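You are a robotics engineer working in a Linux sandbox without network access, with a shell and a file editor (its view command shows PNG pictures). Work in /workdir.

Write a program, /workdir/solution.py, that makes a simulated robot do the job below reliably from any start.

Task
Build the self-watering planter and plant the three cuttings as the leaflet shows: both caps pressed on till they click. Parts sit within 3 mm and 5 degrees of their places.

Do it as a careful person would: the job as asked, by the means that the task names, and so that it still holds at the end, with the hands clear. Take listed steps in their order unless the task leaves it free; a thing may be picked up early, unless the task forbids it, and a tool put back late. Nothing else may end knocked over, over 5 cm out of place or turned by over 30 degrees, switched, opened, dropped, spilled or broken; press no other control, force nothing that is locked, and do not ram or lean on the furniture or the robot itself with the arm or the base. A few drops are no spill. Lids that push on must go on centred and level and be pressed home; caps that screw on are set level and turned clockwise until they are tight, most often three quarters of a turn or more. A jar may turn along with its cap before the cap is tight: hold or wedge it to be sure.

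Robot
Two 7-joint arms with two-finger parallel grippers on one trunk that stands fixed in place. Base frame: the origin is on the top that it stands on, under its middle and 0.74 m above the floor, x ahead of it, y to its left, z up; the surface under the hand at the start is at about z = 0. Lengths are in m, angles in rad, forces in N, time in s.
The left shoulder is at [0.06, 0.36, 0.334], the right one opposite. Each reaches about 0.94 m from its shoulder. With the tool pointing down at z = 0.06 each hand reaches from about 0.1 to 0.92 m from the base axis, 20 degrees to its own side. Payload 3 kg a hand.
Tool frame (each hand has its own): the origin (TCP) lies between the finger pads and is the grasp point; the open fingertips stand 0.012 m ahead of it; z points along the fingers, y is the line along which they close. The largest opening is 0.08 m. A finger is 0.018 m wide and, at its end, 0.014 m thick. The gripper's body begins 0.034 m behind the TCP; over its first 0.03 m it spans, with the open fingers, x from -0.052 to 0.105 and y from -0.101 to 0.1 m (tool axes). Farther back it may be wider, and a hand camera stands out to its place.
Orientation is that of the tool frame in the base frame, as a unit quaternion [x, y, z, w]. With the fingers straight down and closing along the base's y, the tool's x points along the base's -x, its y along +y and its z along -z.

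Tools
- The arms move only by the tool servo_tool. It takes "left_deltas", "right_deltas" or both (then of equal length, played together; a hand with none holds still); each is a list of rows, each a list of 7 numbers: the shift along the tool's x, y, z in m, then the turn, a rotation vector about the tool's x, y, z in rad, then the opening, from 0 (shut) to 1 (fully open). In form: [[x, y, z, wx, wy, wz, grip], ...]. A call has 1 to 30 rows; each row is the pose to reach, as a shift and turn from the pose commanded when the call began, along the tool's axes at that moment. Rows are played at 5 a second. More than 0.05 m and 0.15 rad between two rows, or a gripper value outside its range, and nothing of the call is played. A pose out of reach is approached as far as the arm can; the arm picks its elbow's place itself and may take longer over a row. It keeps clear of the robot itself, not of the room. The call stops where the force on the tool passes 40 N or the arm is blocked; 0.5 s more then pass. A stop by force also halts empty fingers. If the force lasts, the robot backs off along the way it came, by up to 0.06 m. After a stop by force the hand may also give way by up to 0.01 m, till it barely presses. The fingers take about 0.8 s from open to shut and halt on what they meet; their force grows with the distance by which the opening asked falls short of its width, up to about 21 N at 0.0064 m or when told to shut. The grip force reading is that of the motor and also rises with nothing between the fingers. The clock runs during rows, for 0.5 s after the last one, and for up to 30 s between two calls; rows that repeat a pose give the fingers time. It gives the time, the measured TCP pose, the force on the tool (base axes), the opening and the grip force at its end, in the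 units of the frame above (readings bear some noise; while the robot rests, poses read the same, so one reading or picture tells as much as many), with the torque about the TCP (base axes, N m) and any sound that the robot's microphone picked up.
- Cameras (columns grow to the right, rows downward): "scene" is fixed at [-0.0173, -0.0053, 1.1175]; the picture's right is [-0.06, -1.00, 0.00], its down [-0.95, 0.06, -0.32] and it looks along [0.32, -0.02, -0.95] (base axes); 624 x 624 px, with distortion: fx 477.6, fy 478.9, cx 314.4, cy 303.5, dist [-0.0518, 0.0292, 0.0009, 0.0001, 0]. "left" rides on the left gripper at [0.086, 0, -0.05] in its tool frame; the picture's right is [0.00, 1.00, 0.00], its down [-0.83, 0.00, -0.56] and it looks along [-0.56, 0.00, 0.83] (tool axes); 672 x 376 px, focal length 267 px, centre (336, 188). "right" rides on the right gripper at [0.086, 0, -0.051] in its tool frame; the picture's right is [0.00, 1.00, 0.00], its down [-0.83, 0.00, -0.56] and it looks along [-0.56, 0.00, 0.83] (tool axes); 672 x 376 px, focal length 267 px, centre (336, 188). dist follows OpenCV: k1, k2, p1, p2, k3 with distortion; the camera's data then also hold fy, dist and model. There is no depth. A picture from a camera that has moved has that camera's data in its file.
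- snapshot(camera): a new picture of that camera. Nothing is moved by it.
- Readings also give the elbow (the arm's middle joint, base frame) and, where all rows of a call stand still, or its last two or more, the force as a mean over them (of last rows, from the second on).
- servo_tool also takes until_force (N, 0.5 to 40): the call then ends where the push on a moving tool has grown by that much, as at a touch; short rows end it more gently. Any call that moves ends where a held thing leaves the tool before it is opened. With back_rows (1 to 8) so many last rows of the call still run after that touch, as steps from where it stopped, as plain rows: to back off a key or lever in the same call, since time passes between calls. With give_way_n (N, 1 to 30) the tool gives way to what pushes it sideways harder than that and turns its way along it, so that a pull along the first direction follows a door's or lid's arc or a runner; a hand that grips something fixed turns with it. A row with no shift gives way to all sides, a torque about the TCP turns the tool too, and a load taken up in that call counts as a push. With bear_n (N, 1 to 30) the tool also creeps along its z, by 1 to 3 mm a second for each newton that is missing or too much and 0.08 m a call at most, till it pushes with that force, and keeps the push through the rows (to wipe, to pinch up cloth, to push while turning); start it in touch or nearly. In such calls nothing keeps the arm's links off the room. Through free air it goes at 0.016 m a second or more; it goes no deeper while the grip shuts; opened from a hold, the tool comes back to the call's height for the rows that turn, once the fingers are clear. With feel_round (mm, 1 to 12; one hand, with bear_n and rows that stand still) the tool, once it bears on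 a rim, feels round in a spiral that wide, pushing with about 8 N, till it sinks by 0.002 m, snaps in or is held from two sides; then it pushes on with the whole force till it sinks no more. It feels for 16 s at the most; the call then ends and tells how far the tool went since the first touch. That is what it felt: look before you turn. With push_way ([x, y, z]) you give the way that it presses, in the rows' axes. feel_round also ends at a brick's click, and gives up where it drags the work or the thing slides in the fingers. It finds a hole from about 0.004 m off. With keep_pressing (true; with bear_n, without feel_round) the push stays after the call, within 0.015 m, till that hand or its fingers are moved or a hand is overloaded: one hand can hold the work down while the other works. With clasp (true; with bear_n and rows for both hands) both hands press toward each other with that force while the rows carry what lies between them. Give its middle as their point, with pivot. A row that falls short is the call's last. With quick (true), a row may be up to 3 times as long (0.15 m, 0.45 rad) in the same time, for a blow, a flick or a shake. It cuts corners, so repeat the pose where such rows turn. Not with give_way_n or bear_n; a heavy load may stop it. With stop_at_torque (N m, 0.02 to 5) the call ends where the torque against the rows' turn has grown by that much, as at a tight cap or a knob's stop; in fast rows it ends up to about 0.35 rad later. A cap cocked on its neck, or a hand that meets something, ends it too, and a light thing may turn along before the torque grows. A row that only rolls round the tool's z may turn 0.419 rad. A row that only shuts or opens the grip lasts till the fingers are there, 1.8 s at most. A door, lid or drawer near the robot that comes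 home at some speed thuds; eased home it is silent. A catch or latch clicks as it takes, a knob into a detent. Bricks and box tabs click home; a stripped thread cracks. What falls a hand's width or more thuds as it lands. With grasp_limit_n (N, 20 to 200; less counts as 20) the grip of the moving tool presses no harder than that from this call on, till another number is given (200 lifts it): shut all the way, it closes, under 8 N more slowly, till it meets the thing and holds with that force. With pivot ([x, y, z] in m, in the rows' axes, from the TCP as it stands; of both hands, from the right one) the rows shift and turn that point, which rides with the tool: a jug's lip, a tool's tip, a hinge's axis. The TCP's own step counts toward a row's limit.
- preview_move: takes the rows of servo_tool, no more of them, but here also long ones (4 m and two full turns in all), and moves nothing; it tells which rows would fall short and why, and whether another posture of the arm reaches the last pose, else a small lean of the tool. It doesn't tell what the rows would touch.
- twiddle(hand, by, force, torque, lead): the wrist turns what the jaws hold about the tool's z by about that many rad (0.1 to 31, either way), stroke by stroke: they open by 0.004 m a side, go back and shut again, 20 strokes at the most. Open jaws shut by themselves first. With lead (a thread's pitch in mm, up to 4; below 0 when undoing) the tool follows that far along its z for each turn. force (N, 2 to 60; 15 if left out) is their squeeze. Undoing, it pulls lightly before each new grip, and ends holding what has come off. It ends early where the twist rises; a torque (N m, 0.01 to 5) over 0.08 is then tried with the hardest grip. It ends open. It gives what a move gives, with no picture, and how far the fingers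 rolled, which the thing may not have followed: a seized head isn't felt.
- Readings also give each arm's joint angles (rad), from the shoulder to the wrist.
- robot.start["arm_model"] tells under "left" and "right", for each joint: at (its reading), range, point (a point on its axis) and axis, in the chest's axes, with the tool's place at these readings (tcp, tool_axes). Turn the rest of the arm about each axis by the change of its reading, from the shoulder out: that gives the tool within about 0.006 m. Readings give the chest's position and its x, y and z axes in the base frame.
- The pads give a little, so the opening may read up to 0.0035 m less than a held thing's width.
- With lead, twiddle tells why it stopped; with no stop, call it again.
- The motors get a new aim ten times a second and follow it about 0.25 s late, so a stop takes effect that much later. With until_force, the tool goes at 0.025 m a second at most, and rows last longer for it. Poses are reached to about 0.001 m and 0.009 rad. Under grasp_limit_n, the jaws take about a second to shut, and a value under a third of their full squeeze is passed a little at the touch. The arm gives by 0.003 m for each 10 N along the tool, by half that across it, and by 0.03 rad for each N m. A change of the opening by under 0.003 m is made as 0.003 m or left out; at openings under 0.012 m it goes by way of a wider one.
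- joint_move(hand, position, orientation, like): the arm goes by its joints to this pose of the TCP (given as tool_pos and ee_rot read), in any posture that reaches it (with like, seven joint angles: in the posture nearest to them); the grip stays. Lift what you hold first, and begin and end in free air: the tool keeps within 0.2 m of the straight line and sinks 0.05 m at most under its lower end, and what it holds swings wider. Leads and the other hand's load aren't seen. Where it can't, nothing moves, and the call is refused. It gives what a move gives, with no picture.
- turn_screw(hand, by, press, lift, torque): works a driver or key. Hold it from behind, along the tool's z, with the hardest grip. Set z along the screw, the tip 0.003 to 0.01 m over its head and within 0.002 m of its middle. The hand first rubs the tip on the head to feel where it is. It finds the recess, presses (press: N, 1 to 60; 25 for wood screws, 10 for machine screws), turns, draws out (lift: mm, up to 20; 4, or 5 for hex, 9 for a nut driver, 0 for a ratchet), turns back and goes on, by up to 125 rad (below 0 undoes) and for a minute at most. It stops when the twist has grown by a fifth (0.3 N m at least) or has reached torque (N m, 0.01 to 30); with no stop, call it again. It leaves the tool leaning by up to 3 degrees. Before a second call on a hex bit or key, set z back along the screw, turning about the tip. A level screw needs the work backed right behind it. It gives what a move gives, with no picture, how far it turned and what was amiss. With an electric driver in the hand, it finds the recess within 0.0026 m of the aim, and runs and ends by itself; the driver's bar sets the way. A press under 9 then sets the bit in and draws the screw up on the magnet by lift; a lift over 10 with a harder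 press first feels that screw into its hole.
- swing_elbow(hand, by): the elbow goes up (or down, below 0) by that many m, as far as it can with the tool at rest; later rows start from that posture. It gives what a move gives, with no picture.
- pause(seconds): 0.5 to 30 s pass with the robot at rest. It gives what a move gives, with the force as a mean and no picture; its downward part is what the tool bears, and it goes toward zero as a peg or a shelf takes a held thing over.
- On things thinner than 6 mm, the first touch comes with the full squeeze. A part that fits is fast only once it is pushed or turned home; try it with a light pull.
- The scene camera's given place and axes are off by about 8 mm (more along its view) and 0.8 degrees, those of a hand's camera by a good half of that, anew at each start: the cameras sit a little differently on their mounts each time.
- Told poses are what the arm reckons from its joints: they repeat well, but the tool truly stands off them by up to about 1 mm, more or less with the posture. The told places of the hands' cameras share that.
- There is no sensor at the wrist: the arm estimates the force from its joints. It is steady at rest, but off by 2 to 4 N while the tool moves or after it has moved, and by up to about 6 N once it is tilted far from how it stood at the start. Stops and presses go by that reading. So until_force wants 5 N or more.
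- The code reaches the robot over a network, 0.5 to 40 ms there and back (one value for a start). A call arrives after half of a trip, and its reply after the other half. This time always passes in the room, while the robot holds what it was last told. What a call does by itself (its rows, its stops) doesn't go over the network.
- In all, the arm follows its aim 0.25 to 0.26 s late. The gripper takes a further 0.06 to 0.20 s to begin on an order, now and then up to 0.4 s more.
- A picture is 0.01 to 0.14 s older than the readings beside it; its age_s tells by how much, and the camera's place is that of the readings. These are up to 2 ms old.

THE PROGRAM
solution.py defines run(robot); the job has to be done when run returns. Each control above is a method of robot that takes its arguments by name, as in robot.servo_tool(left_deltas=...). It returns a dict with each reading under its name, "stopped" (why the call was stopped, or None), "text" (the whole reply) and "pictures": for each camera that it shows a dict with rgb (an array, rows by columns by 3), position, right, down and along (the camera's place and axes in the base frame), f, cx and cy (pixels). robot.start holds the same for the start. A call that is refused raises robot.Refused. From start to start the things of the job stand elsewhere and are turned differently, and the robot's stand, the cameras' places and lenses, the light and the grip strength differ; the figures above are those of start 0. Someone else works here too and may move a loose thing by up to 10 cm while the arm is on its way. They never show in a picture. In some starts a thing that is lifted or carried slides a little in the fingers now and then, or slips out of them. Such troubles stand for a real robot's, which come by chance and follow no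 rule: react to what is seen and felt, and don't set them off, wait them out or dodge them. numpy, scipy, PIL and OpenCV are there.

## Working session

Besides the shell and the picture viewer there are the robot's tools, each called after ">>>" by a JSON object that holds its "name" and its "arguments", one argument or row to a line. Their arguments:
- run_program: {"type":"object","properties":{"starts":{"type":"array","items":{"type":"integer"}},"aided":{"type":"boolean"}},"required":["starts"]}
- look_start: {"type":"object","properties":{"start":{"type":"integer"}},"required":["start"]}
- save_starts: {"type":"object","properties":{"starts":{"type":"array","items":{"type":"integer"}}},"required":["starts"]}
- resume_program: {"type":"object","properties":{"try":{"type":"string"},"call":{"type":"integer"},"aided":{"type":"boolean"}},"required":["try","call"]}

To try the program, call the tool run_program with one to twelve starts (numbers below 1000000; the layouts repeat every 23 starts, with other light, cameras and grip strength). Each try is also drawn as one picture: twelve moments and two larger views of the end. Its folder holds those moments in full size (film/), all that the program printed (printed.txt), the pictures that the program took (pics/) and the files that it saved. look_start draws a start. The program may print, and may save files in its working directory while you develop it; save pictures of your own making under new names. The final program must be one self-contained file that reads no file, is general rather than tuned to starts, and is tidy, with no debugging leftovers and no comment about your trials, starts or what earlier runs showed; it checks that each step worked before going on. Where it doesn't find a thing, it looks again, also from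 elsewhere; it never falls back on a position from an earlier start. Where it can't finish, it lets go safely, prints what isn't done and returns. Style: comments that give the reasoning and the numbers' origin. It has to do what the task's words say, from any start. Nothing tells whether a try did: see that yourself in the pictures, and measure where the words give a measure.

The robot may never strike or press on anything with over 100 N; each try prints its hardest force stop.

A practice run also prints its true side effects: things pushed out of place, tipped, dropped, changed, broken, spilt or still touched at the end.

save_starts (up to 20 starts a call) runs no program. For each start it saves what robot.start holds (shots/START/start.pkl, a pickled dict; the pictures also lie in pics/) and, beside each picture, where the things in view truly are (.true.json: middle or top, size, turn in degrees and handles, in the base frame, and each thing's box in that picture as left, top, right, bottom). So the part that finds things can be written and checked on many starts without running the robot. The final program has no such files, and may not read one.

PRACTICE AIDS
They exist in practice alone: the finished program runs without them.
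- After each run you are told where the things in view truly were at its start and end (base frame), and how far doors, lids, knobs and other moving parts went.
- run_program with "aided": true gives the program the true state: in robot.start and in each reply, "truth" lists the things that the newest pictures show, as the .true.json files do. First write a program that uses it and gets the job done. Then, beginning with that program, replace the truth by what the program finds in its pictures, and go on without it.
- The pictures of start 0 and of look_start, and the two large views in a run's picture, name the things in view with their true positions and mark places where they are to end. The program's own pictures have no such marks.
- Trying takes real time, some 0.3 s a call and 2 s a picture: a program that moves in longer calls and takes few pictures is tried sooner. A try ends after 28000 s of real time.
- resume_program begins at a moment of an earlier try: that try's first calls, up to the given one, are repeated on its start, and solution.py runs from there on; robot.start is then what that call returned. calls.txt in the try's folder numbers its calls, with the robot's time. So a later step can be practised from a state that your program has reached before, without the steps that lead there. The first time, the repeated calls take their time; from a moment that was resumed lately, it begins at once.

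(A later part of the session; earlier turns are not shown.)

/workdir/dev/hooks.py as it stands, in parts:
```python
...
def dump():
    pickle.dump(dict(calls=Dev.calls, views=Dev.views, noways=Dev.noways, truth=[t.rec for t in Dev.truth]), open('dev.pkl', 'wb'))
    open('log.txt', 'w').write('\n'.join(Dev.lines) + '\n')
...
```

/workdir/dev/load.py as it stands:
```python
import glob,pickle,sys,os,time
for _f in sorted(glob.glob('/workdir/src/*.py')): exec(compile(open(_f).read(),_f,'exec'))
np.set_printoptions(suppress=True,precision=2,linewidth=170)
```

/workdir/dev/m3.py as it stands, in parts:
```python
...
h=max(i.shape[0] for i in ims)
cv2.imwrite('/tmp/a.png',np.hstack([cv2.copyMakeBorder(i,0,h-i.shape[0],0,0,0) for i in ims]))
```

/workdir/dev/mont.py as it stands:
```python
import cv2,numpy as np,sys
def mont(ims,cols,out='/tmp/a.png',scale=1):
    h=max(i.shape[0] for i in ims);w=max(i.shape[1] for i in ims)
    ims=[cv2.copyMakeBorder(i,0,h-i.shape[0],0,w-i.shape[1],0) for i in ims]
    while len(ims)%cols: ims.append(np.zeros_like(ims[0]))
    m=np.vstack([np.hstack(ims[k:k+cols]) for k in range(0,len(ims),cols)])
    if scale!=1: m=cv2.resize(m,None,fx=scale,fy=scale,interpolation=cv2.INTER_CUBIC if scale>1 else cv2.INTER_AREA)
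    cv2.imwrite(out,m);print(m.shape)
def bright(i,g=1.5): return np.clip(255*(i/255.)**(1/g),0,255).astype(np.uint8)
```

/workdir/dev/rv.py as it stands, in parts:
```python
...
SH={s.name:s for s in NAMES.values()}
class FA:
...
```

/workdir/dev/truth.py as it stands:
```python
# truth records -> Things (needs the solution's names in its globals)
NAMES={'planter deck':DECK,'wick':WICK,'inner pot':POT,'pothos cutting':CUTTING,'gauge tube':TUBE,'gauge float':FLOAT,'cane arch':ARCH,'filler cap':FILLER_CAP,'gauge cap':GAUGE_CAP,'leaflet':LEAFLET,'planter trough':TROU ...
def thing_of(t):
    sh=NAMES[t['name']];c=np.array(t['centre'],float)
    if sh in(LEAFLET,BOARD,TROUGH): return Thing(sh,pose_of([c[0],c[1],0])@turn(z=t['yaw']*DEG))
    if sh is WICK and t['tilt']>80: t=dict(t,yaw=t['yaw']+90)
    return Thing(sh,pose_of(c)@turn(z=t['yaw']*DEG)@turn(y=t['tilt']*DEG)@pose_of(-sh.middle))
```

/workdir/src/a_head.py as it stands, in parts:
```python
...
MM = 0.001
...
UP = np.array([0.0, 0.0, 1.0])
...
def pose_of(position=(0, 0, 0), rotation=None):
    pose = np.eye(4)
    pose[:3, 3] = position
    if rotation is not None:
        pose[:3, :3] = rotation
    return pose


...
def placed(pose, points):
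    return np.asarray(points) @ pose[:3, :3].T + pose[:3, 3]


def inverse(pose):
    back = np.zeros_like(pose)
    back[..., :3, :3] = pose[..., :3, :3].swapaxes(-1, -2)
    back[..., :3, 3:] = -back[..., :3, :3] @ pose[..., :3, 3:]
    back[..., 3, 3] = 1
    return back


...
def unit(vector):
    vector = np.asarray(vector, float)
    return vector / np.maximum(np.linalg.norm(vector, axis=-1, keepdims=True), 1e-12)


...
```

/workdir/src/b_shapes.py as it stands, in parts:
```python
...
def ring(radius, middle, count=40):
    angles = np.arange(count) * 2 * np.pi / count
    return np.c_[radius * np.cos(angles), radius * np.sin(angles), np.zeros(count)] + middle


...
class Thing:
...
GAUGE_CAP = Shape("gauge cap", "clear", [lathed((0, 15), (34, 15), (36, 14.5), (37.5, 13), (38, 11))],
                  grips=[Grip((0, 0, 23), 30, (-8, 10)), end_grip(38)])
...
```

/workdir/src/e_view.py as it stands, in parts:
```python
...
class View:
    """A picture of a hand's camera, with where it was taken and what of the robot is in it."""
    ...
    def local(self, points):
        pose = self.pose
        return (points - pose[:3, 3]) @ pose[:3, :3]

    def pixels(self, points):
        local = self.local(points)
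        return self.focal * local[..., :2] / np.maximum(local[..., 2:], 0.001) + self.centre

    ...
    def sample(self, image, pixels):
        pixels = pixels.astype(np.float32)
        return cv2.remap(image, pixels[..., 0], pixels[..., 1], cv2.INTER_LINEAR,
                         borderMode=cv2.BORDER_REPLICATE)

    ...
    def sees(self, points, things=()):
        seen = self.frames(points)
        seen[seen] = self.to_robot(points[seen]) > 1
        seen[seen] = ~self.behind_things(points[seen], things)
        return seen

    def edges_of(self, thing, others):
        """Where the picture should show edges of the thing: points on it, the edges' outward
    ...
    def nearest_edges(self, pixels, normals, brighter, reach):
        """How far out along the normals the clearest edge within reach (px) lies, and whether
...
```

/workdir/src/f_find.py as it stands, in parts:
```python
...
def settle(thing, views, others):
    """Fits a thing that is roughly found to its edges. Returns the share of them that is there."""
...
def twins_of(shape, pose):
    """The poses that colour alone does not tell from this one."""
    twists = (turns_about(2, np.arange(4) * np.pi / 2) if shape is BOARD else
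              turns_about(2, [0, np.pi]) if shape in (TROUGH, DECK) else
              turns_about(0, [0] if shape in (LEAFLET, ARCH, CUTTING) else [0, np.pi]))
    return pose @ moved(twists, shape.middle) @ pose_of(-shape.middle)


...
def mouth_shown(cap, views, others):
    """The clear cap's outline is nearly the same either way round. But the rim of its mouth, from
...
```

```bash
cd /workdir && cat dev/rv.py; cat dev/hooks.py | head -90
```

```text
# load the views of a run
from load import *
from mont import *
from oldviews import draw,ortho
exec(open('/workdir/dev/truth.py').read())
SH={s.name:s for s in NAMES.values()}
class FA:
    def __init__(s,side): s.side=side;s.gains=np.ones(3,np.float32);s.camera_error=np.eye(4);s.width=.08;s.pose=np.eye(4);s.hold=np.eye(4);s.mount=pose_of([.0863,.0003,-.0506],np.array([[0,1,0],[-.8261,0,-.5635],[-.5635,0,.8261]]).T)
def rundir(r): return glob.glob(f"/workdir/runs/{int(r):03d}_*" if isinstance(r,int) else f"/workdir/runs/{r[0]:03d}_start{r[1]}")[0]
def run_views(r,tags=None,err=False):
    D=rundir(r);d=pickle.load(open(D+'/dev.pkl','rb'));A={s:FA(s) for s in('left','right')};V=[]
    F=sorted((f for f in glob.glob(D+'/pics/*.png') if not os.path.basename(f).startswith('000') and 'scene' not in f),key=lambda f:int(os.path.basename(f).split('_')[0]))[-len(d['views']):]
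    for e,f in zip(d['views'],F):
        if tags and not any(t in e['tag'] for t in tags): continue
        a=A[e['side']];a.width=e['width'];a.hold=e['hold'];a.mount=e.get('mount',a.mount)
        if err: a.camera_error=e['err']
        if 'gains' in e: a.gains=e['gains']
        pic=dict(e['pic'],rgb=cv2.imread(f)[...,::-1].copy())
        v=View(a,pic,e['balls'],e['held'] and Thing(SH[e['held']],np.eye(4)));v.e=e;v.tag=e['tag'];v.n=e['n'];V.append(v)
        v.things=[]
        for n,p,f,h in e['things']: t=Thing(SH[n],p);t.fitted=f;t.held=h;v.things.append(t)
    return V,A,[thing_of(t) for t in d['truth']]


# ---- dev hooks
import pickle, time, traceback
np.set_printoptions(suppress=True, precision=1, linewidth=170)
class Dev:
    truth = []; views = []; lines = []; robot = None; tag = ''; last = None; t = 0
def note(*a):
    Dev.lines.append(f'[{Dev.t:.0f}s #{Dev.robot.n}] ' + ' '.join(f'{x:.2f}' if isinstance(x, float) else str(x) for x in a))
def absorb(reply):
    for t in reply.get('truth') or []:
        if t['name'] in NAMES:
            n = thing_of(t); n.rec = t
            Dev.truth = [o for o in Dev.truth if not (o.shape is n.shape and np.linalg.norm(o.middle - n.middle) < .012)] + [n]
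class Spy:
    def __init__(s, r): s.r = r; s.start = r.start; s.Refused = r.Refused; s.n = 0; Dev.robot = s; absorb(r.start)
    def __getattr__(s, name):
        def call(**k):
            s.n += 1
            if s.n > Dev.most_calls: raise RuntimeError('dev cap on calls')
            try: o = getattr(s.r, name)(**k)
            except s.r.Refused as e:
                note('REFUSED', name, str(e)[:160]); raise
            Dev.t = o.get('time_s', Dev.t)
            if name == 'snapshot': Dev.last = o; absorb(o)
            if o.get('stopped') and 'until_force' not in k: note('STOP', name, o['stopped'][:140])
            if name != 'preview_move' and 'out of reach' in o['text']: note('SHORT', o['text'][o['text'].index('out of reach') - 60:][:200].replace('\n', ' '))
            if 'heard' in o['text']: note('SOUND', name, o['text'][o['text'].index('heard'):][:80].replace('\n', ' '))
            Dev.calls.append((s.n, name, {a: b for a, b in k.items() if 'deltas' not in a}, [o.get(x + y) for x in ('left', 'right') for y in ('_joint angles', '_force', '_tool_pos')]))
            return o
        return call
_view_init = View.__init__
def _spy_view(self, arm, picture, balls, held=None):
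    _view_init(self, arm, picture, balls, held)
    self.n = Dev.robot.n; self.truth = Dev.last.get('truth')
    Dev.views.append(dict(n=self.n, side=arm.side, pic={k: v for k, v in picture.items() if k != 'rgb'}, pose=arm.pose.copy(), width=arm.width, balls=balls.astype(np.float32), truth=self.truth, tag=Dev.tag,
                          held=held and held.shape.name, hold=arm.hold.copy(), mount=arm.mount.copy(), err=arm.camera_error.copy(), gains=arm.gains.copy(), things=[(t.shape.name, t.pose.copy(), t.fitted, t.held) for t in getattr(Dev, 'things', lambda: [])() if not t.lost]))
View.__init__ = _spy_view
def dump():
    pickle.dump(dict(calls=Dev.calls, views=Dev.views, noways=Dev.noways, truth=[t.rec for t in Dev.truth]), open('dev.pkl', 'wb'))
    open('log.txt', 'w').write('\n'.join(Dev.lines) + '\n')
def _near(thing):
    c = [thing_of(t) for t in (Dev.last.get('truth') or []) if NAMES.get(t['name']) is thing.shape]; r = [t for t in (Dev.last.get('truth') or []) if NAMES.get(t['name']) is thing.shape]
    if not c: return None, None
    k = int(np.argmin([np.linalg.norm(t.middle - thing.middle) for t in c])); return c[k], r[k]
def _err(thing):
    t, r = _near(thing)
    return None if t is None else f"{(thing.middle - t.middle) / MM} tilt {tilt_of(thing.pose) / DEG:.1f}/{r['tilt']}" + (f" yaw {yaw_of(thing.pose) / DEG:.1f}/{r['yaw']}" if thing.shape.turns else '')
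def _rec(thing):
    t, r = _near(thing)
    return r and (r['centre'], r['foot_top_z'], r['tilt'], r['yaw'])
Dev.err = _err; Dev.rec = _rec
Dev.pit = lambda w: f"p{np.degrees(np.arctan2(np.hypot(*w.goal[:2, 2]) * np.sign(w.goal[2, 0]), -w.goal[2, 2])):.0f}y{np.degrees(np.arctan2(-w.goal[0, 1], w.goal[1, 1])):.0f}"
Dev.top = lambda: ' '.join('%.2f/%.2f@%d,%d,%d/%d' % l for l in sorted(find.log, reverse=True)[:2])
def _noway(c, arm, joints):
    note('NOWAY', arm.side, arm.joints, joints); Dev.noways.append(dict(side=arm.side, goal=joints, joints=[a.joints for a in c.arms], width=arm.width, fence=c.planner.fence, hold=arm.hold, things=[(t.shape.name, t.pose.copy(), t.held) for t in c.things]))
Dev.noway = _noway; Dev.noways = []
import resource
Dev.mem = lambda: resource.getrusage(resource.RUSAGE_SELF).ru_maxrss // 1024
Dev.most_calls = 1700; Dev.most_troubles = 7; Dev.troubles = 0
def _trouble():
    Dev.troubles += 1
    if Dev.troubles > Dev.most_troubles: raise RuntimeError('dev cap on troubles')
Dev.trouble = _trouble
Dev.calls = []
```

```bash
cd /workdir/dev && export OMP_NUM_THREADS=1 && cat > mouthset.py <<'E'
# collects the close views of the lying gauge cap: /tmp/mouth.pkl = [(run, n, views, pose, others)]
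from rv import *
import re
out=[]
for D in sorted(glob.glob('/workdir/runs/0[23]*_start*')):
    m=re.match(r'.*/(\d+)_start(\d+)',D);r=(int(m[1]),int(m[2]))
    if r[0]<21 or not os.path.exists(D+'/dev.pkl'): continue
    try: d=pickle.load(open(D+'/dev.pkl','rb'))
    except Exception: continue
    F=sorted((f for f in glob.glob(D+'/pics/*.png') if not os.path.basename(f).startswith('000') and 'scene' not in f),key=lambda f:int(os.path.basename(f).split('_')[0]))[-len(d['views']):]
    E=d['views'];i=0
    while i<len(E):
        if E[i]['tag']!='inspect gauge cap': i+=1;continue
        j=i
        while j<len(E) and E[j]['tag']=='inspect gauge cap' and j-i<7: j+=1
        nx=E[j] if j<len(E) else None
        pose=nx and next((p for n,p,f,h in nx['things'] if n=='gauge cap'),None)
        if pose is not None and abs(pose[2,2])<.3 and j-i>=6:
            tr=[t for e in E[i:j] for t in e['truth'] or [] if t['name']=='gauge cap']
            right=None if not tr else bool(thing_of(tr[-1]).pose[:3,2]@pose[:3,2]>0)
            if r==(35,216) and E[i]['n']>700: right=False
            out.append(dict(run=r,n=E[i]['n'],es=[{k:v for k,v in e.items() if k not in('truth',)} for e in E[i:j]],fs=F[i:j],pose=pose,right=right))
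        i=j
pickle.dump(out,open('/tmp/mouth.pkl','wb'));print(len(out),[(o['run'],o['n']) for o in out if o['right'] is False],sum(o['right'] is None for o in out))
E
cat > mouthlib.py <<'E'
from rv import *
SETS=pickle.load(open('/tmp/mouth.pkl','rb'))
def load_set(o):
    V=[]
    for e,f in zip(o['es'],o['fs']):
        a=FA(e['side']);a.width=e['width'];a.mount=e['mount'];a.camera_error=e['err'];a.gains=e['gains']
        V.append(View(a,dict(e['pic'],rgb=cv2.imread(f)[...,::-1].copy()),e['balls']))
    others=[Thing(SH[n],p) for n,p,f,h in o['es'][0]['things'] if n!='gauge cap']
    pose=o['pose'] if o['right'] is not False else twins_of(GAUGE_CAP,o['pose'])[1]
    return V,Thing(GAUGE_CAP,pose),others
def crop(v,t,size=130,half=.03):
    c=v.pixels(t.middle);h=half*v.focal/v.local(t.middle)[2]
    M=np.array([[size/2/h,0,size/2-c[0]*size/2/h],[0,size/2/h,size/2-c[1]*size/2/h]])
    im=cv2.warpAffine((v.rgb*v.arm.gains*1.3).clip(0,255).astype(np.uint8),M,(size,size),flags=cv2.INTER_CUBIC)
    return im,M
E
../py mouthset.py && cat > /tmp/m.py <<'E'
import sys; sys.path.insert(0,'/workdir/dev')
from mouthlib import *
rows=[]
for o in SETS:
    if o['run'] in ((35,216),(34,210),(34,211)) and o['n'] not in (range(1000,1200)):
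        V,t,ot=load_set(o);ims=[]
        for v in V:
            im,M=crop(v,t,170);p=M@np.r_[v.pixels(t.pose[:3,3]),1];cv2.circle(im,tuple(p.astype(int)),2,(255,0,0),-1);ims.append(im)
        cv2.putText(ims[0],f"{o['run']} {o['n']}",(2,12),0,.4,(255,255,0));rows.append(np.hstack(ims+[0*im]*(7-len(ims))))
cv2.imwrite('/tmp/a.png',np.vstack(rows)[...,::-1])
E
../py /tmp/m.py
```

```text
69 [((28, 65), 288), ((33, 16), 746), ((35, 216), 736), ((35, 216), 824), ((35, 216), 896), ((35, 216), 1002), ((35, 216), 1108)] 16
```

View /tmp/a.png

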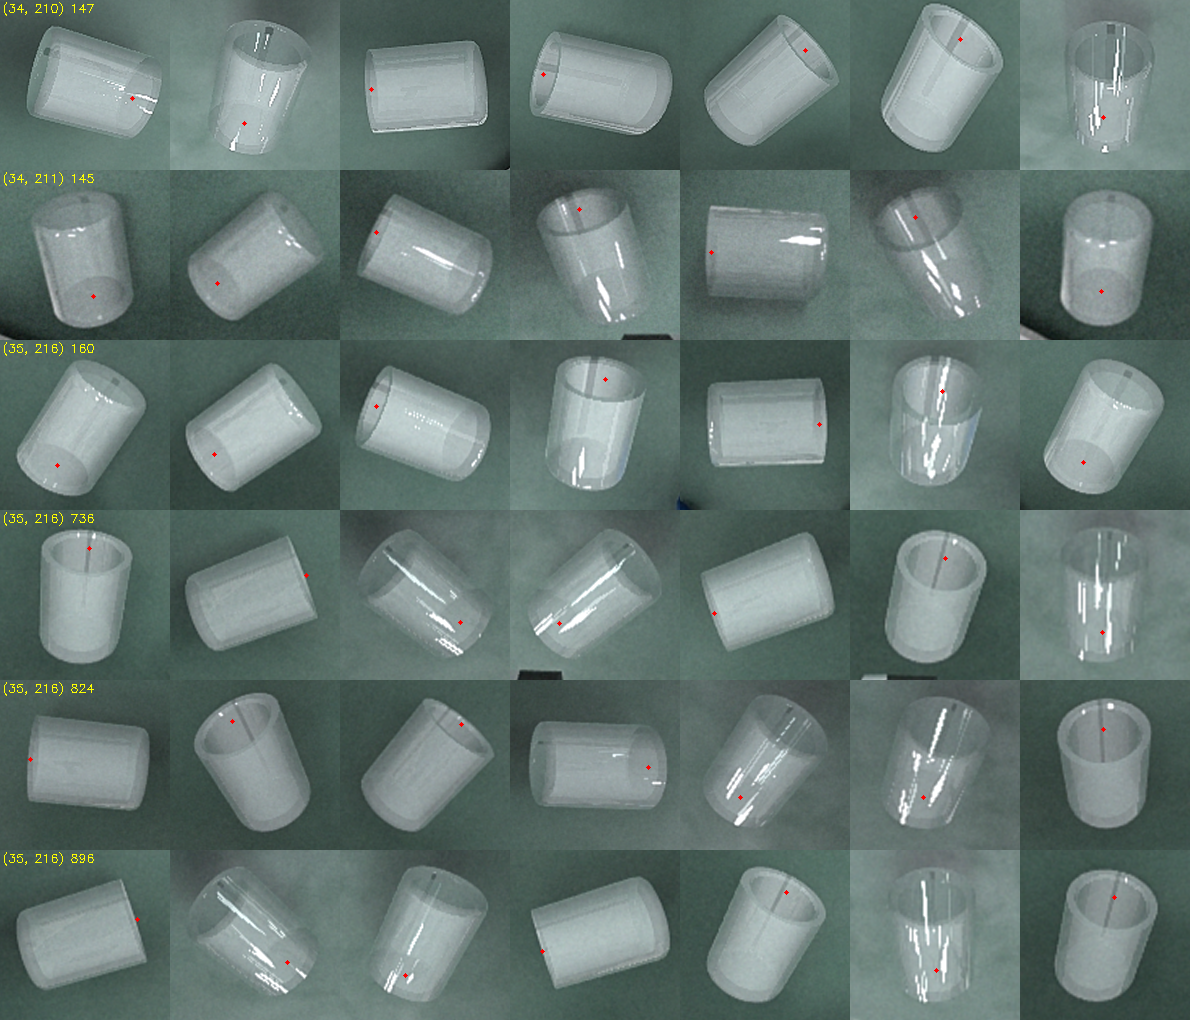

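```bash
cd /workdir/dev && export OMP_NUM_THREADS=1 && cat > /tmp/m1.py <<'E'
import sys; sys.path.insert(0,'/workdir/dev')
from mouthlib import *
R=np.arange(4,17.01,.25);N=72;out=[]
for o in SETS:
    V,t,ot=load_set(o);rec=dict(run=o['run'],n=o['n'],right=o['right'],H=[])
    for tw in twins_of(GAUGE_CAP,t.pose):
        c=Thing(GAUGE_CAP,tw);sup=settle(c,V,ot);P=[]
        for v in V:
            facing=unit(c.pose[:3,3]-v.pose[:3,3])@c.pose[:3,2]
            if facing>.15:
                ex=unit(np.cross(UP,c.pose[:3,2]));fr=pose_of(c.pose[:3,3],np.array([ex,np.cross(c.pose[:3,2],ex),c.pose[:3,2]]).T)
                pts=np.array([placed(fr,ring(r*MM,[0,0,0],N)) for r in R])
                P.append((facing,v.sample(v.tones,v.pixels(pts)),v.sees(pts[33],ot),v.focal/v.local(c.pose[:3,3])[2]*MM))
        rec['H'].append(dict(sup=sup,old=3*mouth_shown(c,V,ot),P=P,pose=c.pose))
    out.append(rec)
pickle.dump(out,open('/tmp/mp.pkl','wb'))
for r in out:
    a,b=r['H'];m=a['sup']-b['sup'];k=a['old']-b['old']
    if m+k<.2: print(r['run'],r['n'],r['right'],'%.2f %.2f'%(m,k))
print(np.percentile([r['H'][0]['sup']-r['H'][1]['sup'] for r in out],[0,5,25,50,75,100]).round(3).tolist())
ims=[]
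for r in out[::3]+[r for r in out if r['right'] is False]:
    col=[]
    for h in r['H']:
        p=max(h['P'],key=lambda p:p[0])[1][...,0] if h['P'] else np.zeros((len(R),N))
        col.append(((p-np.median(p[:28]))*400+128).clip(0,255).astype(np.uint8))
    ims.append(np.pad(np.vstack(col),3))
ims+= [0*ims[0]]*(-len(ims)%8)
cv2.imwrite('/tmp/a.png',cv2.resize(np.vstack([np.hstack(ims[i:i+8]) for i in range(0,len(ims),8)]),None,fx=2,fy=2))
E
../py /tmp/m1.py
```

```text
(21, 3) 164 True 0.06 0.01
(22, 12) 199 True 0.03 0.17
(22, 13) 170 True 0.08 0.05
(22, 8) 159 True 0.13 0.04
(28, 65) 288 False -0.13 -0.17
(32, 3) 164 True 0.02 0.07
(33, 13) 159 True 0.03 0.15
(33, 16) 746 False 0.00 -0.28
(34, 210) 147 None 0.01 0.10
(34, 214) 165 None -0.01 0.19
(35, 216) 736 False 0.00 -0.03
(35, 216) 824 False 0.05 -0.12
(35, 216) 896 False 0.03 -0.07
(35, 216) 1002 False 0.05 -0.14
(35, 216) 1108 False -0.03 -0.03
(35, 220) 151 None 0.02 0.17
[-0.128, -0.029, 0.018, 0.067, 0.103, 0.201]
```

View /tmp/a.png

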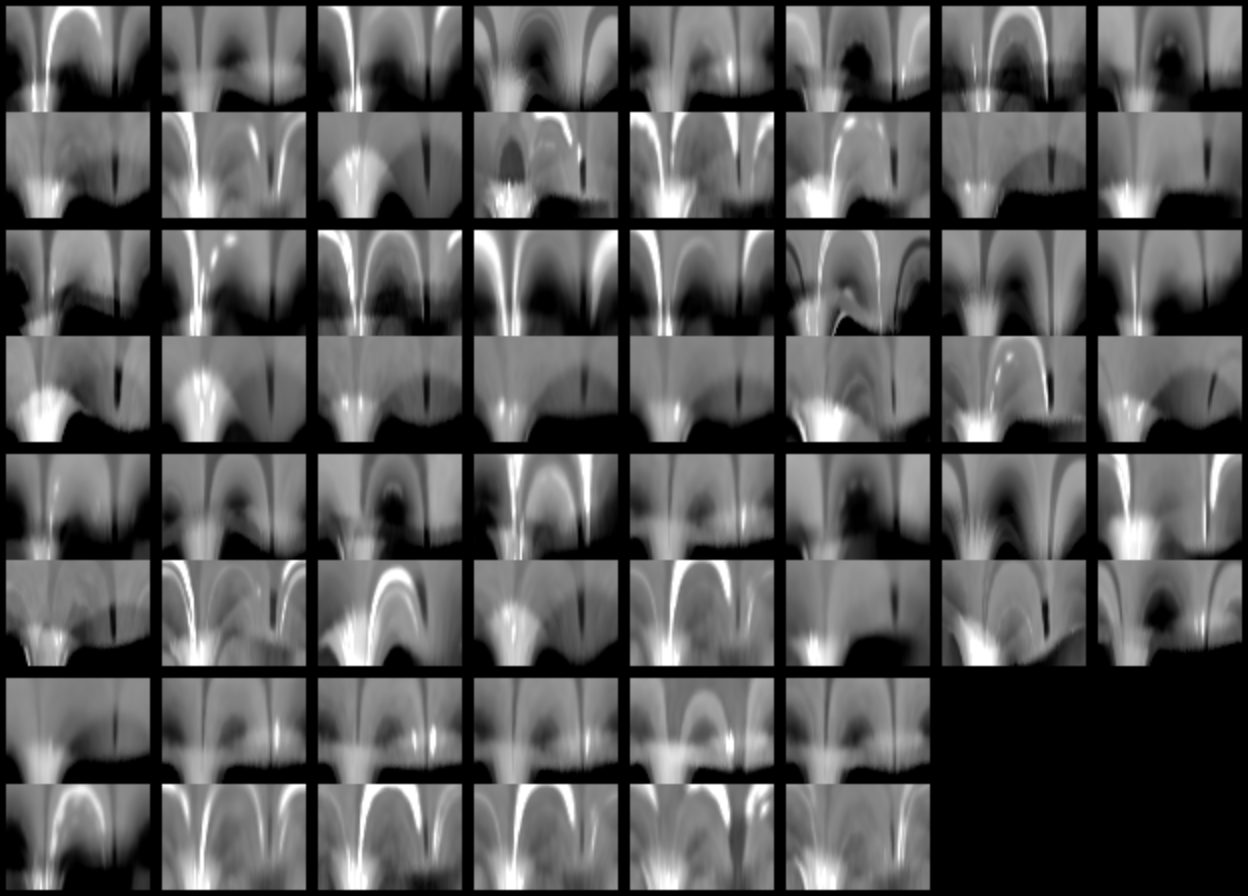

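```bash
cd /workdir/dev && export OMP_NUM_THREADS=1 && sed -i "s/if r==(35,216) and E\[i\]\['n'\]>700: right=False/right=not(r==(35,216) and E[i]['n']>700)/" mouthset.py && ../py mouthset.py && cat > /tmp/m1.py <<'E'
import sys; sys.path.insert(0,'/workdir/dev')
from mouthlib import *
R=np.arange(4,17.01,.25);N=72;out=[]
def resid(c,V,ot):
    E=[]
    for v in V:
        pts,nrm,br=v.edges_of(c,ot)
        if len(pts):
            off,good=v.nearest_edges(v.pixels(pts),nrm,br,3);loc=placed(inverse(c.pose),pts)
            E.append(np.c_[off,good,loc[:,2]/MM,np.full(len(pts),v.focal/v.local(c.middle)[2]*MM),np.full(len(pts),unit(c.middle-v.pose[:3,3])@c.pose[:3,2])])
    return np.vstack(E)
for o in SETS:
    V,t,ot=load_set(o);rec=dict(run=o['run'],n=o['n'],right=o['right'],H=[])
    for tw in twins_of(GAUGE_CAP,t.pose):
        c=Thing(GAUGE_CAP,tw);sup=settle(c,V,ot);P=[]
        for v in V:
            facing=unit(c.pose[:3,3]-v.pose[:3,3])@c.pose[:3,2]
            ex=unit(np.cross(UP,c.pose[:3,2]));fr=pose_of(c.pose[:3,3],np.array([ex,np.cross(c.pose[:3,2],ex),c.pose[:3,2]]).T)
            pts=np.array([placed(fr,ring(r*MM,[0,0,0],N)) for r in R])
            P.append((facing,v.sample(v.tones,v.pixels(pts)),v.sees(pts[33],ot),v.focal/v.local(c.pose[:3,3])[2]*MM))
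        rec['H'].append(dict(sup=sup,old=3*mouth_shown(c,V,ot),P=P,pose=c.pose,E=resid(c,V,ot)))
    out.append(rec)
pickle.dump(out,open('/tmp/mp.pkl','wb'))
E
../py /tmp/m1.py; cat > /tmp/m2.py <<'E'
import pickle,numpy as np
from scipy.ndimage import gaussian_filter1d as g
out=pickle.load(open('/tmp/mp.pkl','rb'));R=np.arange(4,17.01,.25)
ix=lambda r:int(round((r-4)/.25))
def agg(h,f,lo=.2,hi=1):
    s=[0];w=[.3/72]
    for fa,T,seen,px in h['P']:
        if lo<fa<hi and seen.mean()>.5: s.append(f(T,seen));w.append(fa**2*seen.mean())
    return np.average(s,weights=w)
def step(T,a,b,c=0): return T[ix(a),:,c]-T[ix(b),:,c]
F={'sup':lambda h:h['sup'],'old':lambda h:h['old']}
F['absmed']=lambda h:agg(h,lambda T,s:abs(np.median(step(T,9.75,12.25)[s])))
F['medabs']=lambda h:agg(h,lambda T,s:np.median(np.abs(step(T,9.75,12.25)[s])))
F['edgeness']=lambda h:agg(h,lambda T,s:abs(np.median((step(T,10,12)-.5*step(T,8,10)-.5*step(T,11.75,13.5))[s])))
for a,b in((9,12.25),(10,12),(6,12.5),(5,9.5)):
  for c in (0,1,2):
    F[f'near{a}-{b}c{c}']=lambda h,a=a,b=b,c=c:agg(h,lambda T,s:np.median(step(T,a,b,c)[s]))
    F[f'far{a}-{b}c{c}']=lambda h,a=a,b=b,c=c:agg(h,lambda T,s:np.median(step(T,a,b,c)[s]),-1,-.2)
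for tol in(.3,.5,.8):
    F[f'res{tol}']=lambda h,tol=tol:(h['E'][:,1]*np.exp(-.5*((h['E'][:,0]-np.median(h['E'][h['E'][:,1]>0,0]))/tol)**2)).mean()
F['line']=lambda h:agg(h,lambda T,s:(np.median(T[:ix(6),:,0].mean(0)[44:65])-T[:ix(6),:,0].mean(0)[48:61].min()).clip(0,.2))
F['darkside']=lambda h:agg(h,lambda T,s:np.ptp(np.percentile(g(T[ix(9),:,0],2,mode='wrap'),[5,50])))
M={}
for k,f in F.items():
    m=np.array([f(r['H'][0])-f(r['H'][1]) for r in out]);M[k]=m
    print('%-16s mean/sd %5.2f wrong %2d  mean %.3f'%(k,m.mean()/m.std(),(m*np.sign(m.mean())<=0).sum(),m.mean()),' 216:',(m[[i for i,r in enumerate(out) if r['run']==(35,216)]]/m.std()).round(1))
pickle.dump(M,open('/tmp/mM.pkl','wb'))
E
../py /tmp/m2.py
```

```text
69 [((35, 216), 736), ((35, 216), 824), ((35, 216), 896), ((35, 216), 1002), ((35, 216), 1108)] 0
sup              mean/sd  1.14 wrong 10  mean 0.067  216: [ 1.1  0.1  0.9  0.5  0.8 -0.6]
old              mean/sd  1.82 wrong  5  mean 0.247  216: [ 2.  -0.2 -0.9 -0.5 -1.  -0.2]
absmed           mean/sd  1.55 wrong  5  mean 0.077  216: [1.5 0.4 0.9 0.7 1.2 0.8]
medabs           mean/sd  1.37 wrong  3  mean 0.059  216: [1.4 0.1 0.6 0.5 1.1 0.3]
edgeness         mean/sd  0.81 wrong 16  mean 0.016  216: [0.4 1.7 2.7 2.7 3.5 2.3]
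near9-12.25c0    mean/sd  1.35 wrong  9  mean 0.088  216: [ 1.3 -0.2 -0.7 -0.5 -0.7 -0.3]
far9-12.25c0     mean/sd -0.56 wrong 22  mean -0.027  216: [-2.   0.4  0.3  0.2  0.1 -0.4]
near9-12.25c1    mean/sd  3.30 wrong  1  mean 0.029  216: [3.6 1.9 2.1 1.4 1.7 1.4]
far9-12.25c1     mean/sd -0.54 wrong 24  mean -0.004  216: [-1.2  0.8  0.9  0.5  0.1  0. ]
near9-12.25c2    mean/sd  2.37 wrong  1  mean 0.009  216: [3.2 0.5 0.5 0.7 1.1 0.5]
far9-12.25c2     mean/sd -0.81 wrong 18  mean -0.002  216: [ 0.   0.2  0.6 -0.2 -0.1 -0.6]
near10-12c0      mean/sd  1.21 wrong 11  mean 0.058  216: [ 1.4 -0.4 -1.  -0.7 -1.2 -0.7]
far10-12c0       mean/sd -0.30 wrong 25  mean -0.010  216: [-1.6  0.5  0.4  0.6  0.5  0. ]
near10-12c1      mean/sd  2.75 wrong  1  mean 0.019  216: [2.5 1.4 1.2 0.9 1.  0.9]
far10-12c1       mean/sd -0.48 wrong 26  mean -0.002  216: [-0.9  0.7  1.5  0.3  0.1  0.2]
near10-12c2      mean/sd  2.00 wrong  3  mean 0.006  216: [ 2.3  0.3 -0.2 -0.1  0.2  0.3]
far10-12c2       mean/sd -0.70 wrong 15  mean -0.001  216: [ 0.5  0.1  0.4 -0.6 -0.5 -0.6]
near6-12.5c0     mean/sd  1.60 wrong  5  mean 0.126  216: [ 1.4  0.  -0.3 -0.1 -0.8  0.1]
far6-12.5c0      mean/sd -0.89 wrong 15  mean -0.060  216: [-2.1  0.3  0.7  0.3 -0.5 -0. ]
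near6-12.5c1     mean/sd  3.73 wrong  1  mean 0.041  216: [4.3 2.5 2.1 2.6 2.  2.5]
far6-12.5c1      mean/sd -0.63 wrong 22  mean -0.009  216: [-1.1  0.8  1.1  0.3  0.   0.2]
near6-12.5c2     mean/sd  2.78 wrong  0  mean 0.014  216: [3.9 2.2 1.  1.6 1.1 1.7]
far6-12.5c2      mean/sd -0.66 wrong 16  mean -0.003  216: [ 0.5  0.9  0.9 -0.  -0.2 -0.7]
near5-9.5c0      mean/sd  1.24 wrong  4  mean 0.034  216: [ 1.4  0.8  0.3  0.9 -1.6  1.3]
far5-9.5c0       mean/sd -1.36 wrong 10  mean -0.040  216: [-2.   0.   1.1 -0.4 -0.6  1.3]
near5-9.5c1      mean/sd  2.14 wrong  3  mean 0.012  216: [2.9 2.4 1.6 2.6 0.8 2.6]
far5-9.5c1       mean/sd -0.59 wrong 17  mean -0.003  216: [-1.   0.9  1.4  0.5 -0.2  1.4]
near5-9.5c2      mean/sd  2.09 wrong  3  mean 0.005  216: [3.5 3.2 2.6 1.4 1.3 3. ]
far5-9.5c2       mean/sd -0.29 wrong 29  mean -0.001  216: [ 0.3  1.6  1.6 -0.2  0.4 -0.9]
res0.3           mean/sd  1.23 wrong  9  mean 0.049  216: [1.9 1.4 0.9 1.  1.6 2.1]
res0.5           mean/sd  1.47 wrong  5  mean 0.063  216: [1.7 1.3 1.  1.2 1.7 1.3]
res0.8           mean/sd  1.66 wrong  2  mean 0.069  216: [1.6 1.  1.1 1.1 1.8 0.5]
line             mean/sd  1.18 wrong  8  mean 0.046  216: [-0.6  1.3  1.   2.  -2.9  2.1]
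darkside         mean/sd  1.37 wrong  3  mean 0.105  216: [ 2.8  1.   1.2  1.2 -0.3  0.9]
```

```bash
cd /workdir/dev && export OMP_NUM_THREADS=1 && cat >> /tmp/m2.py <<'E'
print()
def show(name,m):
    o=np.argsort(m)[:4];print('%-28s mean %.3f m/sd %.2f'%(name,m.mean(),m.mean()/m.std()),[(out[i]['run'],out[i]['n'],round(m[i],3)) for i in o])
show('c1',M['near6-12.5c1'])
for a in (4,5,6,7,8):
  for b in (12,12.5,13):
    for lo in (.2,):
      f=lambda h:agg(h,lambda T,s:np.mean((step(T,a,b,1)+step(T,a,b,2))[s].clip(-.1,.1)),lo)
      m=np.array([f(r['H'][0])-f(r['H'][1]) for r in out]);show(f'{a} {b} {lo}',m)
E
../py /tmp/m2.py | tail -17
```

```text
c1                           mean 0.041 m/sd 3.73 [((34, 208), 248, np.float64(-0.002)), ((35, 220), 151, np.float64(0.008)), ((35, 216), 1002, np.float64(0.021)), ((35, 216), 824, np.float64(0.023))]
4 12 0.2                     mean 0.053 m/sd 3.31 [((34, 208), 248, np.float64(-0.005)), ((35, 220), 151, np.float64(0.007)), ((35, 216), 1002, np.float64(0.018)), ((22, 19), 672, np.float64(0.021))]
4 12.5 0.2                   mean 0.059 m/sd 3.31 [((34, 208), 248, np.float64(-0.004)), ((35, 220), 151, np.float64(0.008)), ((35, 216), 1002, np.float64(0.018)), ((22, 19), 672, np.float64(0.023))]
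4 13 0.2                     mean 0.062 m/sd 3.36 [((34, 208), 248, np.float64(-0.005)), ((35, 220), 151, np.float64(0.006)), ((35, 216), 1002, np.float64(0.02)), ((22, 19), 672, np.float64(0.025))]
5 12 0.2                     mean 0.053 m/sd 3.53 [((34, 208), 248, np.float64(-0.004)), ((35, 220), 151, np.float64(0.008)), ((35, 216), 1002, np.float64(0.022)), ((22, 19), 672, np.float64(0.024))]
5 12.5 0.2                   mean 0.058 m/sd 3.52 [((34, 208), 248, np.float64(-0.002)), ((35, 220), 151, np.float64(0.008)), ((35, 216), 1002, np.float64(0.022)), ((22, 19), 672, np.float64(0.026))]
5 13 0.2                     mean 0.061 m/sd 3.56 [((34, 208), 248, np.float64(-0.004)), ((35, 220), 151, np.float64(0.007)), ((35, 216), 1002, np.float64(0.023)), ((22, 19), 672, np.float64(0.028))]
6 12 0.2                     mean 0.052 m/sd 3.65 [((34, 208), 248, np.float64(-0.002)), ((35, 220), 151, np.float64(0.008)), ((35, 216), 1002, np.float64(0.026)), ((22, 19), 672, np.float64(0.027))]
6 12.5 0.2                   mean 0.057 m/sd 3.63 [((34, 208), 248, np.float64(-0.0)), ((35, 220), 151, np.float64(0.009)), ((35, 216), 1002, np.float64(0.026)), ((22, 19), 672, np.float64(0.028))]
6 13 0.2                     mean 0.060 m/sd 3.65 [((34, 208), 248, np.float64(-0.002)), ((35, 220), 151, np.float64(0.008)), ((35, 216), 1002, np.float64(0.027)), ((22, 19), 672, np.float64(0.03))]
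7 12 0.2                     mean 0.050 m/sd 3.71 [((34, 208), 248, np.float64(-0.0)), ((35, 220), 151, np.float64(0.006)), ((35, 216), 824, np.float64(0.026)), ((35, 216), 1002, np.float64(0.027))]
7 12.5 0.2                   mean 0.055 m/sd 3.66 [((34, 208), 248, np.float64(0.001)), ((35, 220), 151, np.float64(0.007)), ((35, 216), 824, np.float64(0.026)), ((35, 216), 1002, np.float64(0.027))]
7 13 0.2                     mean 0.058 m/sd 3.65 [((34, 208), 248, np.float64(-0.0)), ((35, 220), 151, np.float64(0.005)), ((35, 216), 824, np.float64(0.028)), ((35, 216), 1002, np.float64(0.028))]
8 12 0.2                     mean 0.045 m/sd 3.62 [((34, 208), 248, np.float64(0.002)), ((35, 220), 151, np.float64(0.009)), ((35, 216), 824, np.float64(0.023)), ((35, 216), 896, np.float64(0.025))]
8 12.5 0.2                   mean 0.050 m/sd 3.52 [((34, 208), 248, np.float64(0.003)), ((35, 220), 151, np.float64(0.009)), ((35, 216), 824, np.float64(0.023)), ((35, 216), 1002, np.float64(0.025))]
8 13 0.2                     mean 0.054 m/sd 3.49 [((34, 208), 248, np.float64(0.002)), ((35, 220), 151, np.float64(0.008)), ((35, 216), 824, np.float64(0.025)), ((35, 216), 1002, np.float64(0.027))]
```

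```bash
cd /workdir/dev && export OMP_NUM_THREADS=1 && cat > /tmp/m.py <<'E'
import sys; sys.path.insert(0,'/workdir/dev')
from mouthlib import *
rows=[];out=pickle.load(open('/tmp/mp.pkl','rb'))
for o,r in zip(SETS,out):
    if (o['run'],o['n']) in (((34,208),248),((35,220),151),((22,19),672)):
        V,t,ot=load_set(o);ims=[]
        for v in V:
            im,M=crop(v,t,170,.04);p=M@np.r_[v.pixels(t.pose[:3,3]),1];cv2.circle(im,tuple(p.astype(int)),2,(255,0,0),-1);ims.append(im)
        cv2.putText(ims[0],f"{o['run']} {o['n']}",(2,12),0,.4,(255,255,0));rows.append(np.hstack(ims+[0*im]*(7-len(ims))))
        for h in r['H']: print(o['run'],'sup %.2f'%h['sup'],[(round(fa,2),round(seen.mean(),1),round(float(np.median((T[12,:,1]-T[34,:,1]))),3)) for fa,T,seen,px in h['P'] if fa>.1])
cv2.imwrite('/tmp/a.png',np.vstack(rows)[...,::-1])
V=np.array([[[np.median(T[12,:,1]-T[34,:,1]),fa,k] for fa,T,seen,px in h['P']][i] for r in out for k,h in enumerate(r['H']) for i in range(len(h['P']))])
for lo,hi in((.2,.35),(.35,.5),(.5,.65),(.65,1)):
    print(lo,[np.percentile(V[(V[:,1]>lo)&(V[:,1]<hi)&(V[:,2]==k),0],[2,25,50,75,98]).round(3).tolist() for k in(0,1)])
E
../py /tmp/m.py | sed 's/np.float64//g'
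```

```text
(22, 19) sup 0.91 [((0.51), (1.0), 0.022), ((0.18), (1.0), 0.024), ((0.67), (1.0), 0.021)]
(22, 19) sup 0.72 [((0.43), (1.0), -0.015), ((0.27), (1.0), -0.019), ((0.69), (1.0), -0.005)]
(34, 208) sup 0.79 [((0.14), (1.0), 0.032)]
(34, 208) sup 0.68 [((0.45), (1.0), -0.003), ((0.26), (1.0), -0.015), ((0.61), (1.0), 0.006)]
(35, 220) sup 0.64 [((0.16), (1.0), 0.027)]
(35, 220) sup 0.62 [((0.49), (1.0), -0.012), ((0.67), (1.0), -0.004)]
0.2 [[0.016, 0.024, 0.033, 0.042, 0.056], [-0.031, -0.016, -0.012, -0.007, 0.008]]
0.35 [[0.017, 0.031, 0.038, 0.044, 0.053], [-0.019, -0.012, -0.008, -0.004, 0.003]]
0.5 [[0.015, 0.029, 0.034, 0.041, 0.054], [-0.02, -0.013, -0.007, -0.002, 0.004]]
0.65 [[0.012, 0.03, 0.037, 0.041, 0.048], [-0.013, -0.009, -0.005, -0.002, 0.009]]
```

View /tmp/a.png

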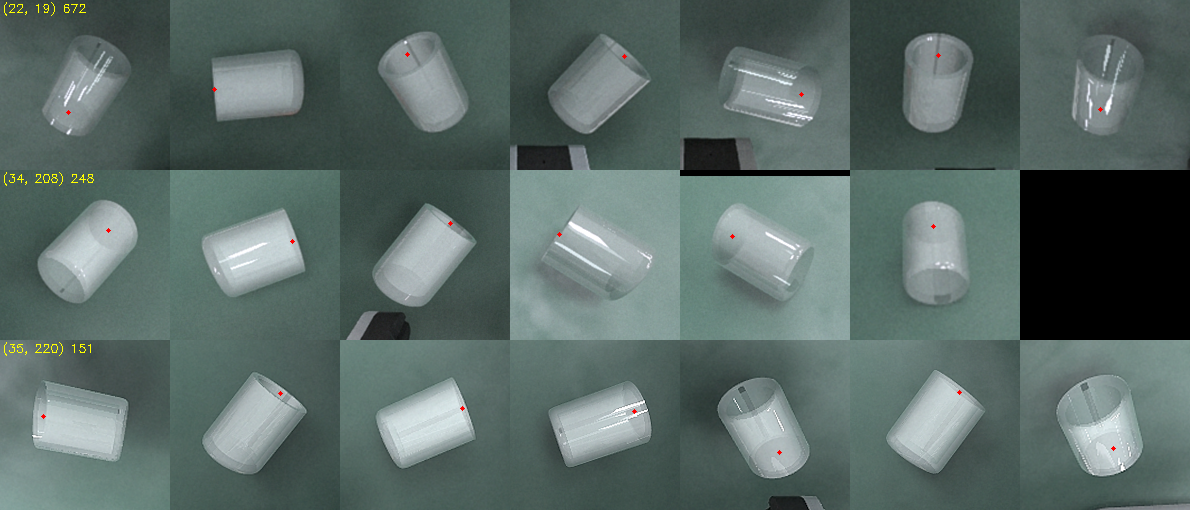

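```bash
cd /workdir && ls && wc -l src/* && grep -n "mouth_shown" -r src && sed -n '/def mouth_shown/,/^def /p' src/f_find.py
```

```text
bak
build
build_drop
dev
pics
py
runs
shots
solution.py
src
start0
tab.py
   140 src/a_head.py
   273 src/b_shapes.py
   228 src/c_arm.py
   621 src/d_plan.py
   298 src/e_view.py
   248 src/f_find.py
   244 src/g_crew.py
   476 src/h_job.py
  2528 total
src/f_find.py:171:def mouth_shown(cap, views, others):
src/f_find.py:238:            whole += 3 * mouth_shown(thing, views, things)
def mouth_shown(cap, views, others):
    """The clear cap's outline is nearly the same either way round. But the rim of its mouth, from
    11 mm out, is a tenth darker than what lies within, and its closed end is plain. Above 0 if
    the views show such a rim where this pose has the mouth, below 0 if they show none."""
    inner, rim = (placed(cap.pose, ring(radius * MM, [0, 0, 0], 60)) for radius in (9, 12.3))
    steps, weights = [0.0], [0.3]
    for view in views:
        facing = unit(cap.pose[:3, 3] - view.pose[:3, 3]) @ cap.pose[:3, 2]
        seen = view.sees(rim, others)
        if facing > 0.2 and seen.any():
            within, outside = view.sample(view.tones, view.pixels(np.array([inner[seen], rim[seen]])))[..., 0]
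            steps += list((within - outside).clip(-0.15, 0.15) - 0.04)      # glints are clipped
            weights += [facing ** 2] * seen.sum()
    return np.average(steps, weights=weights)


def collar_shown(tube, views, others):
```

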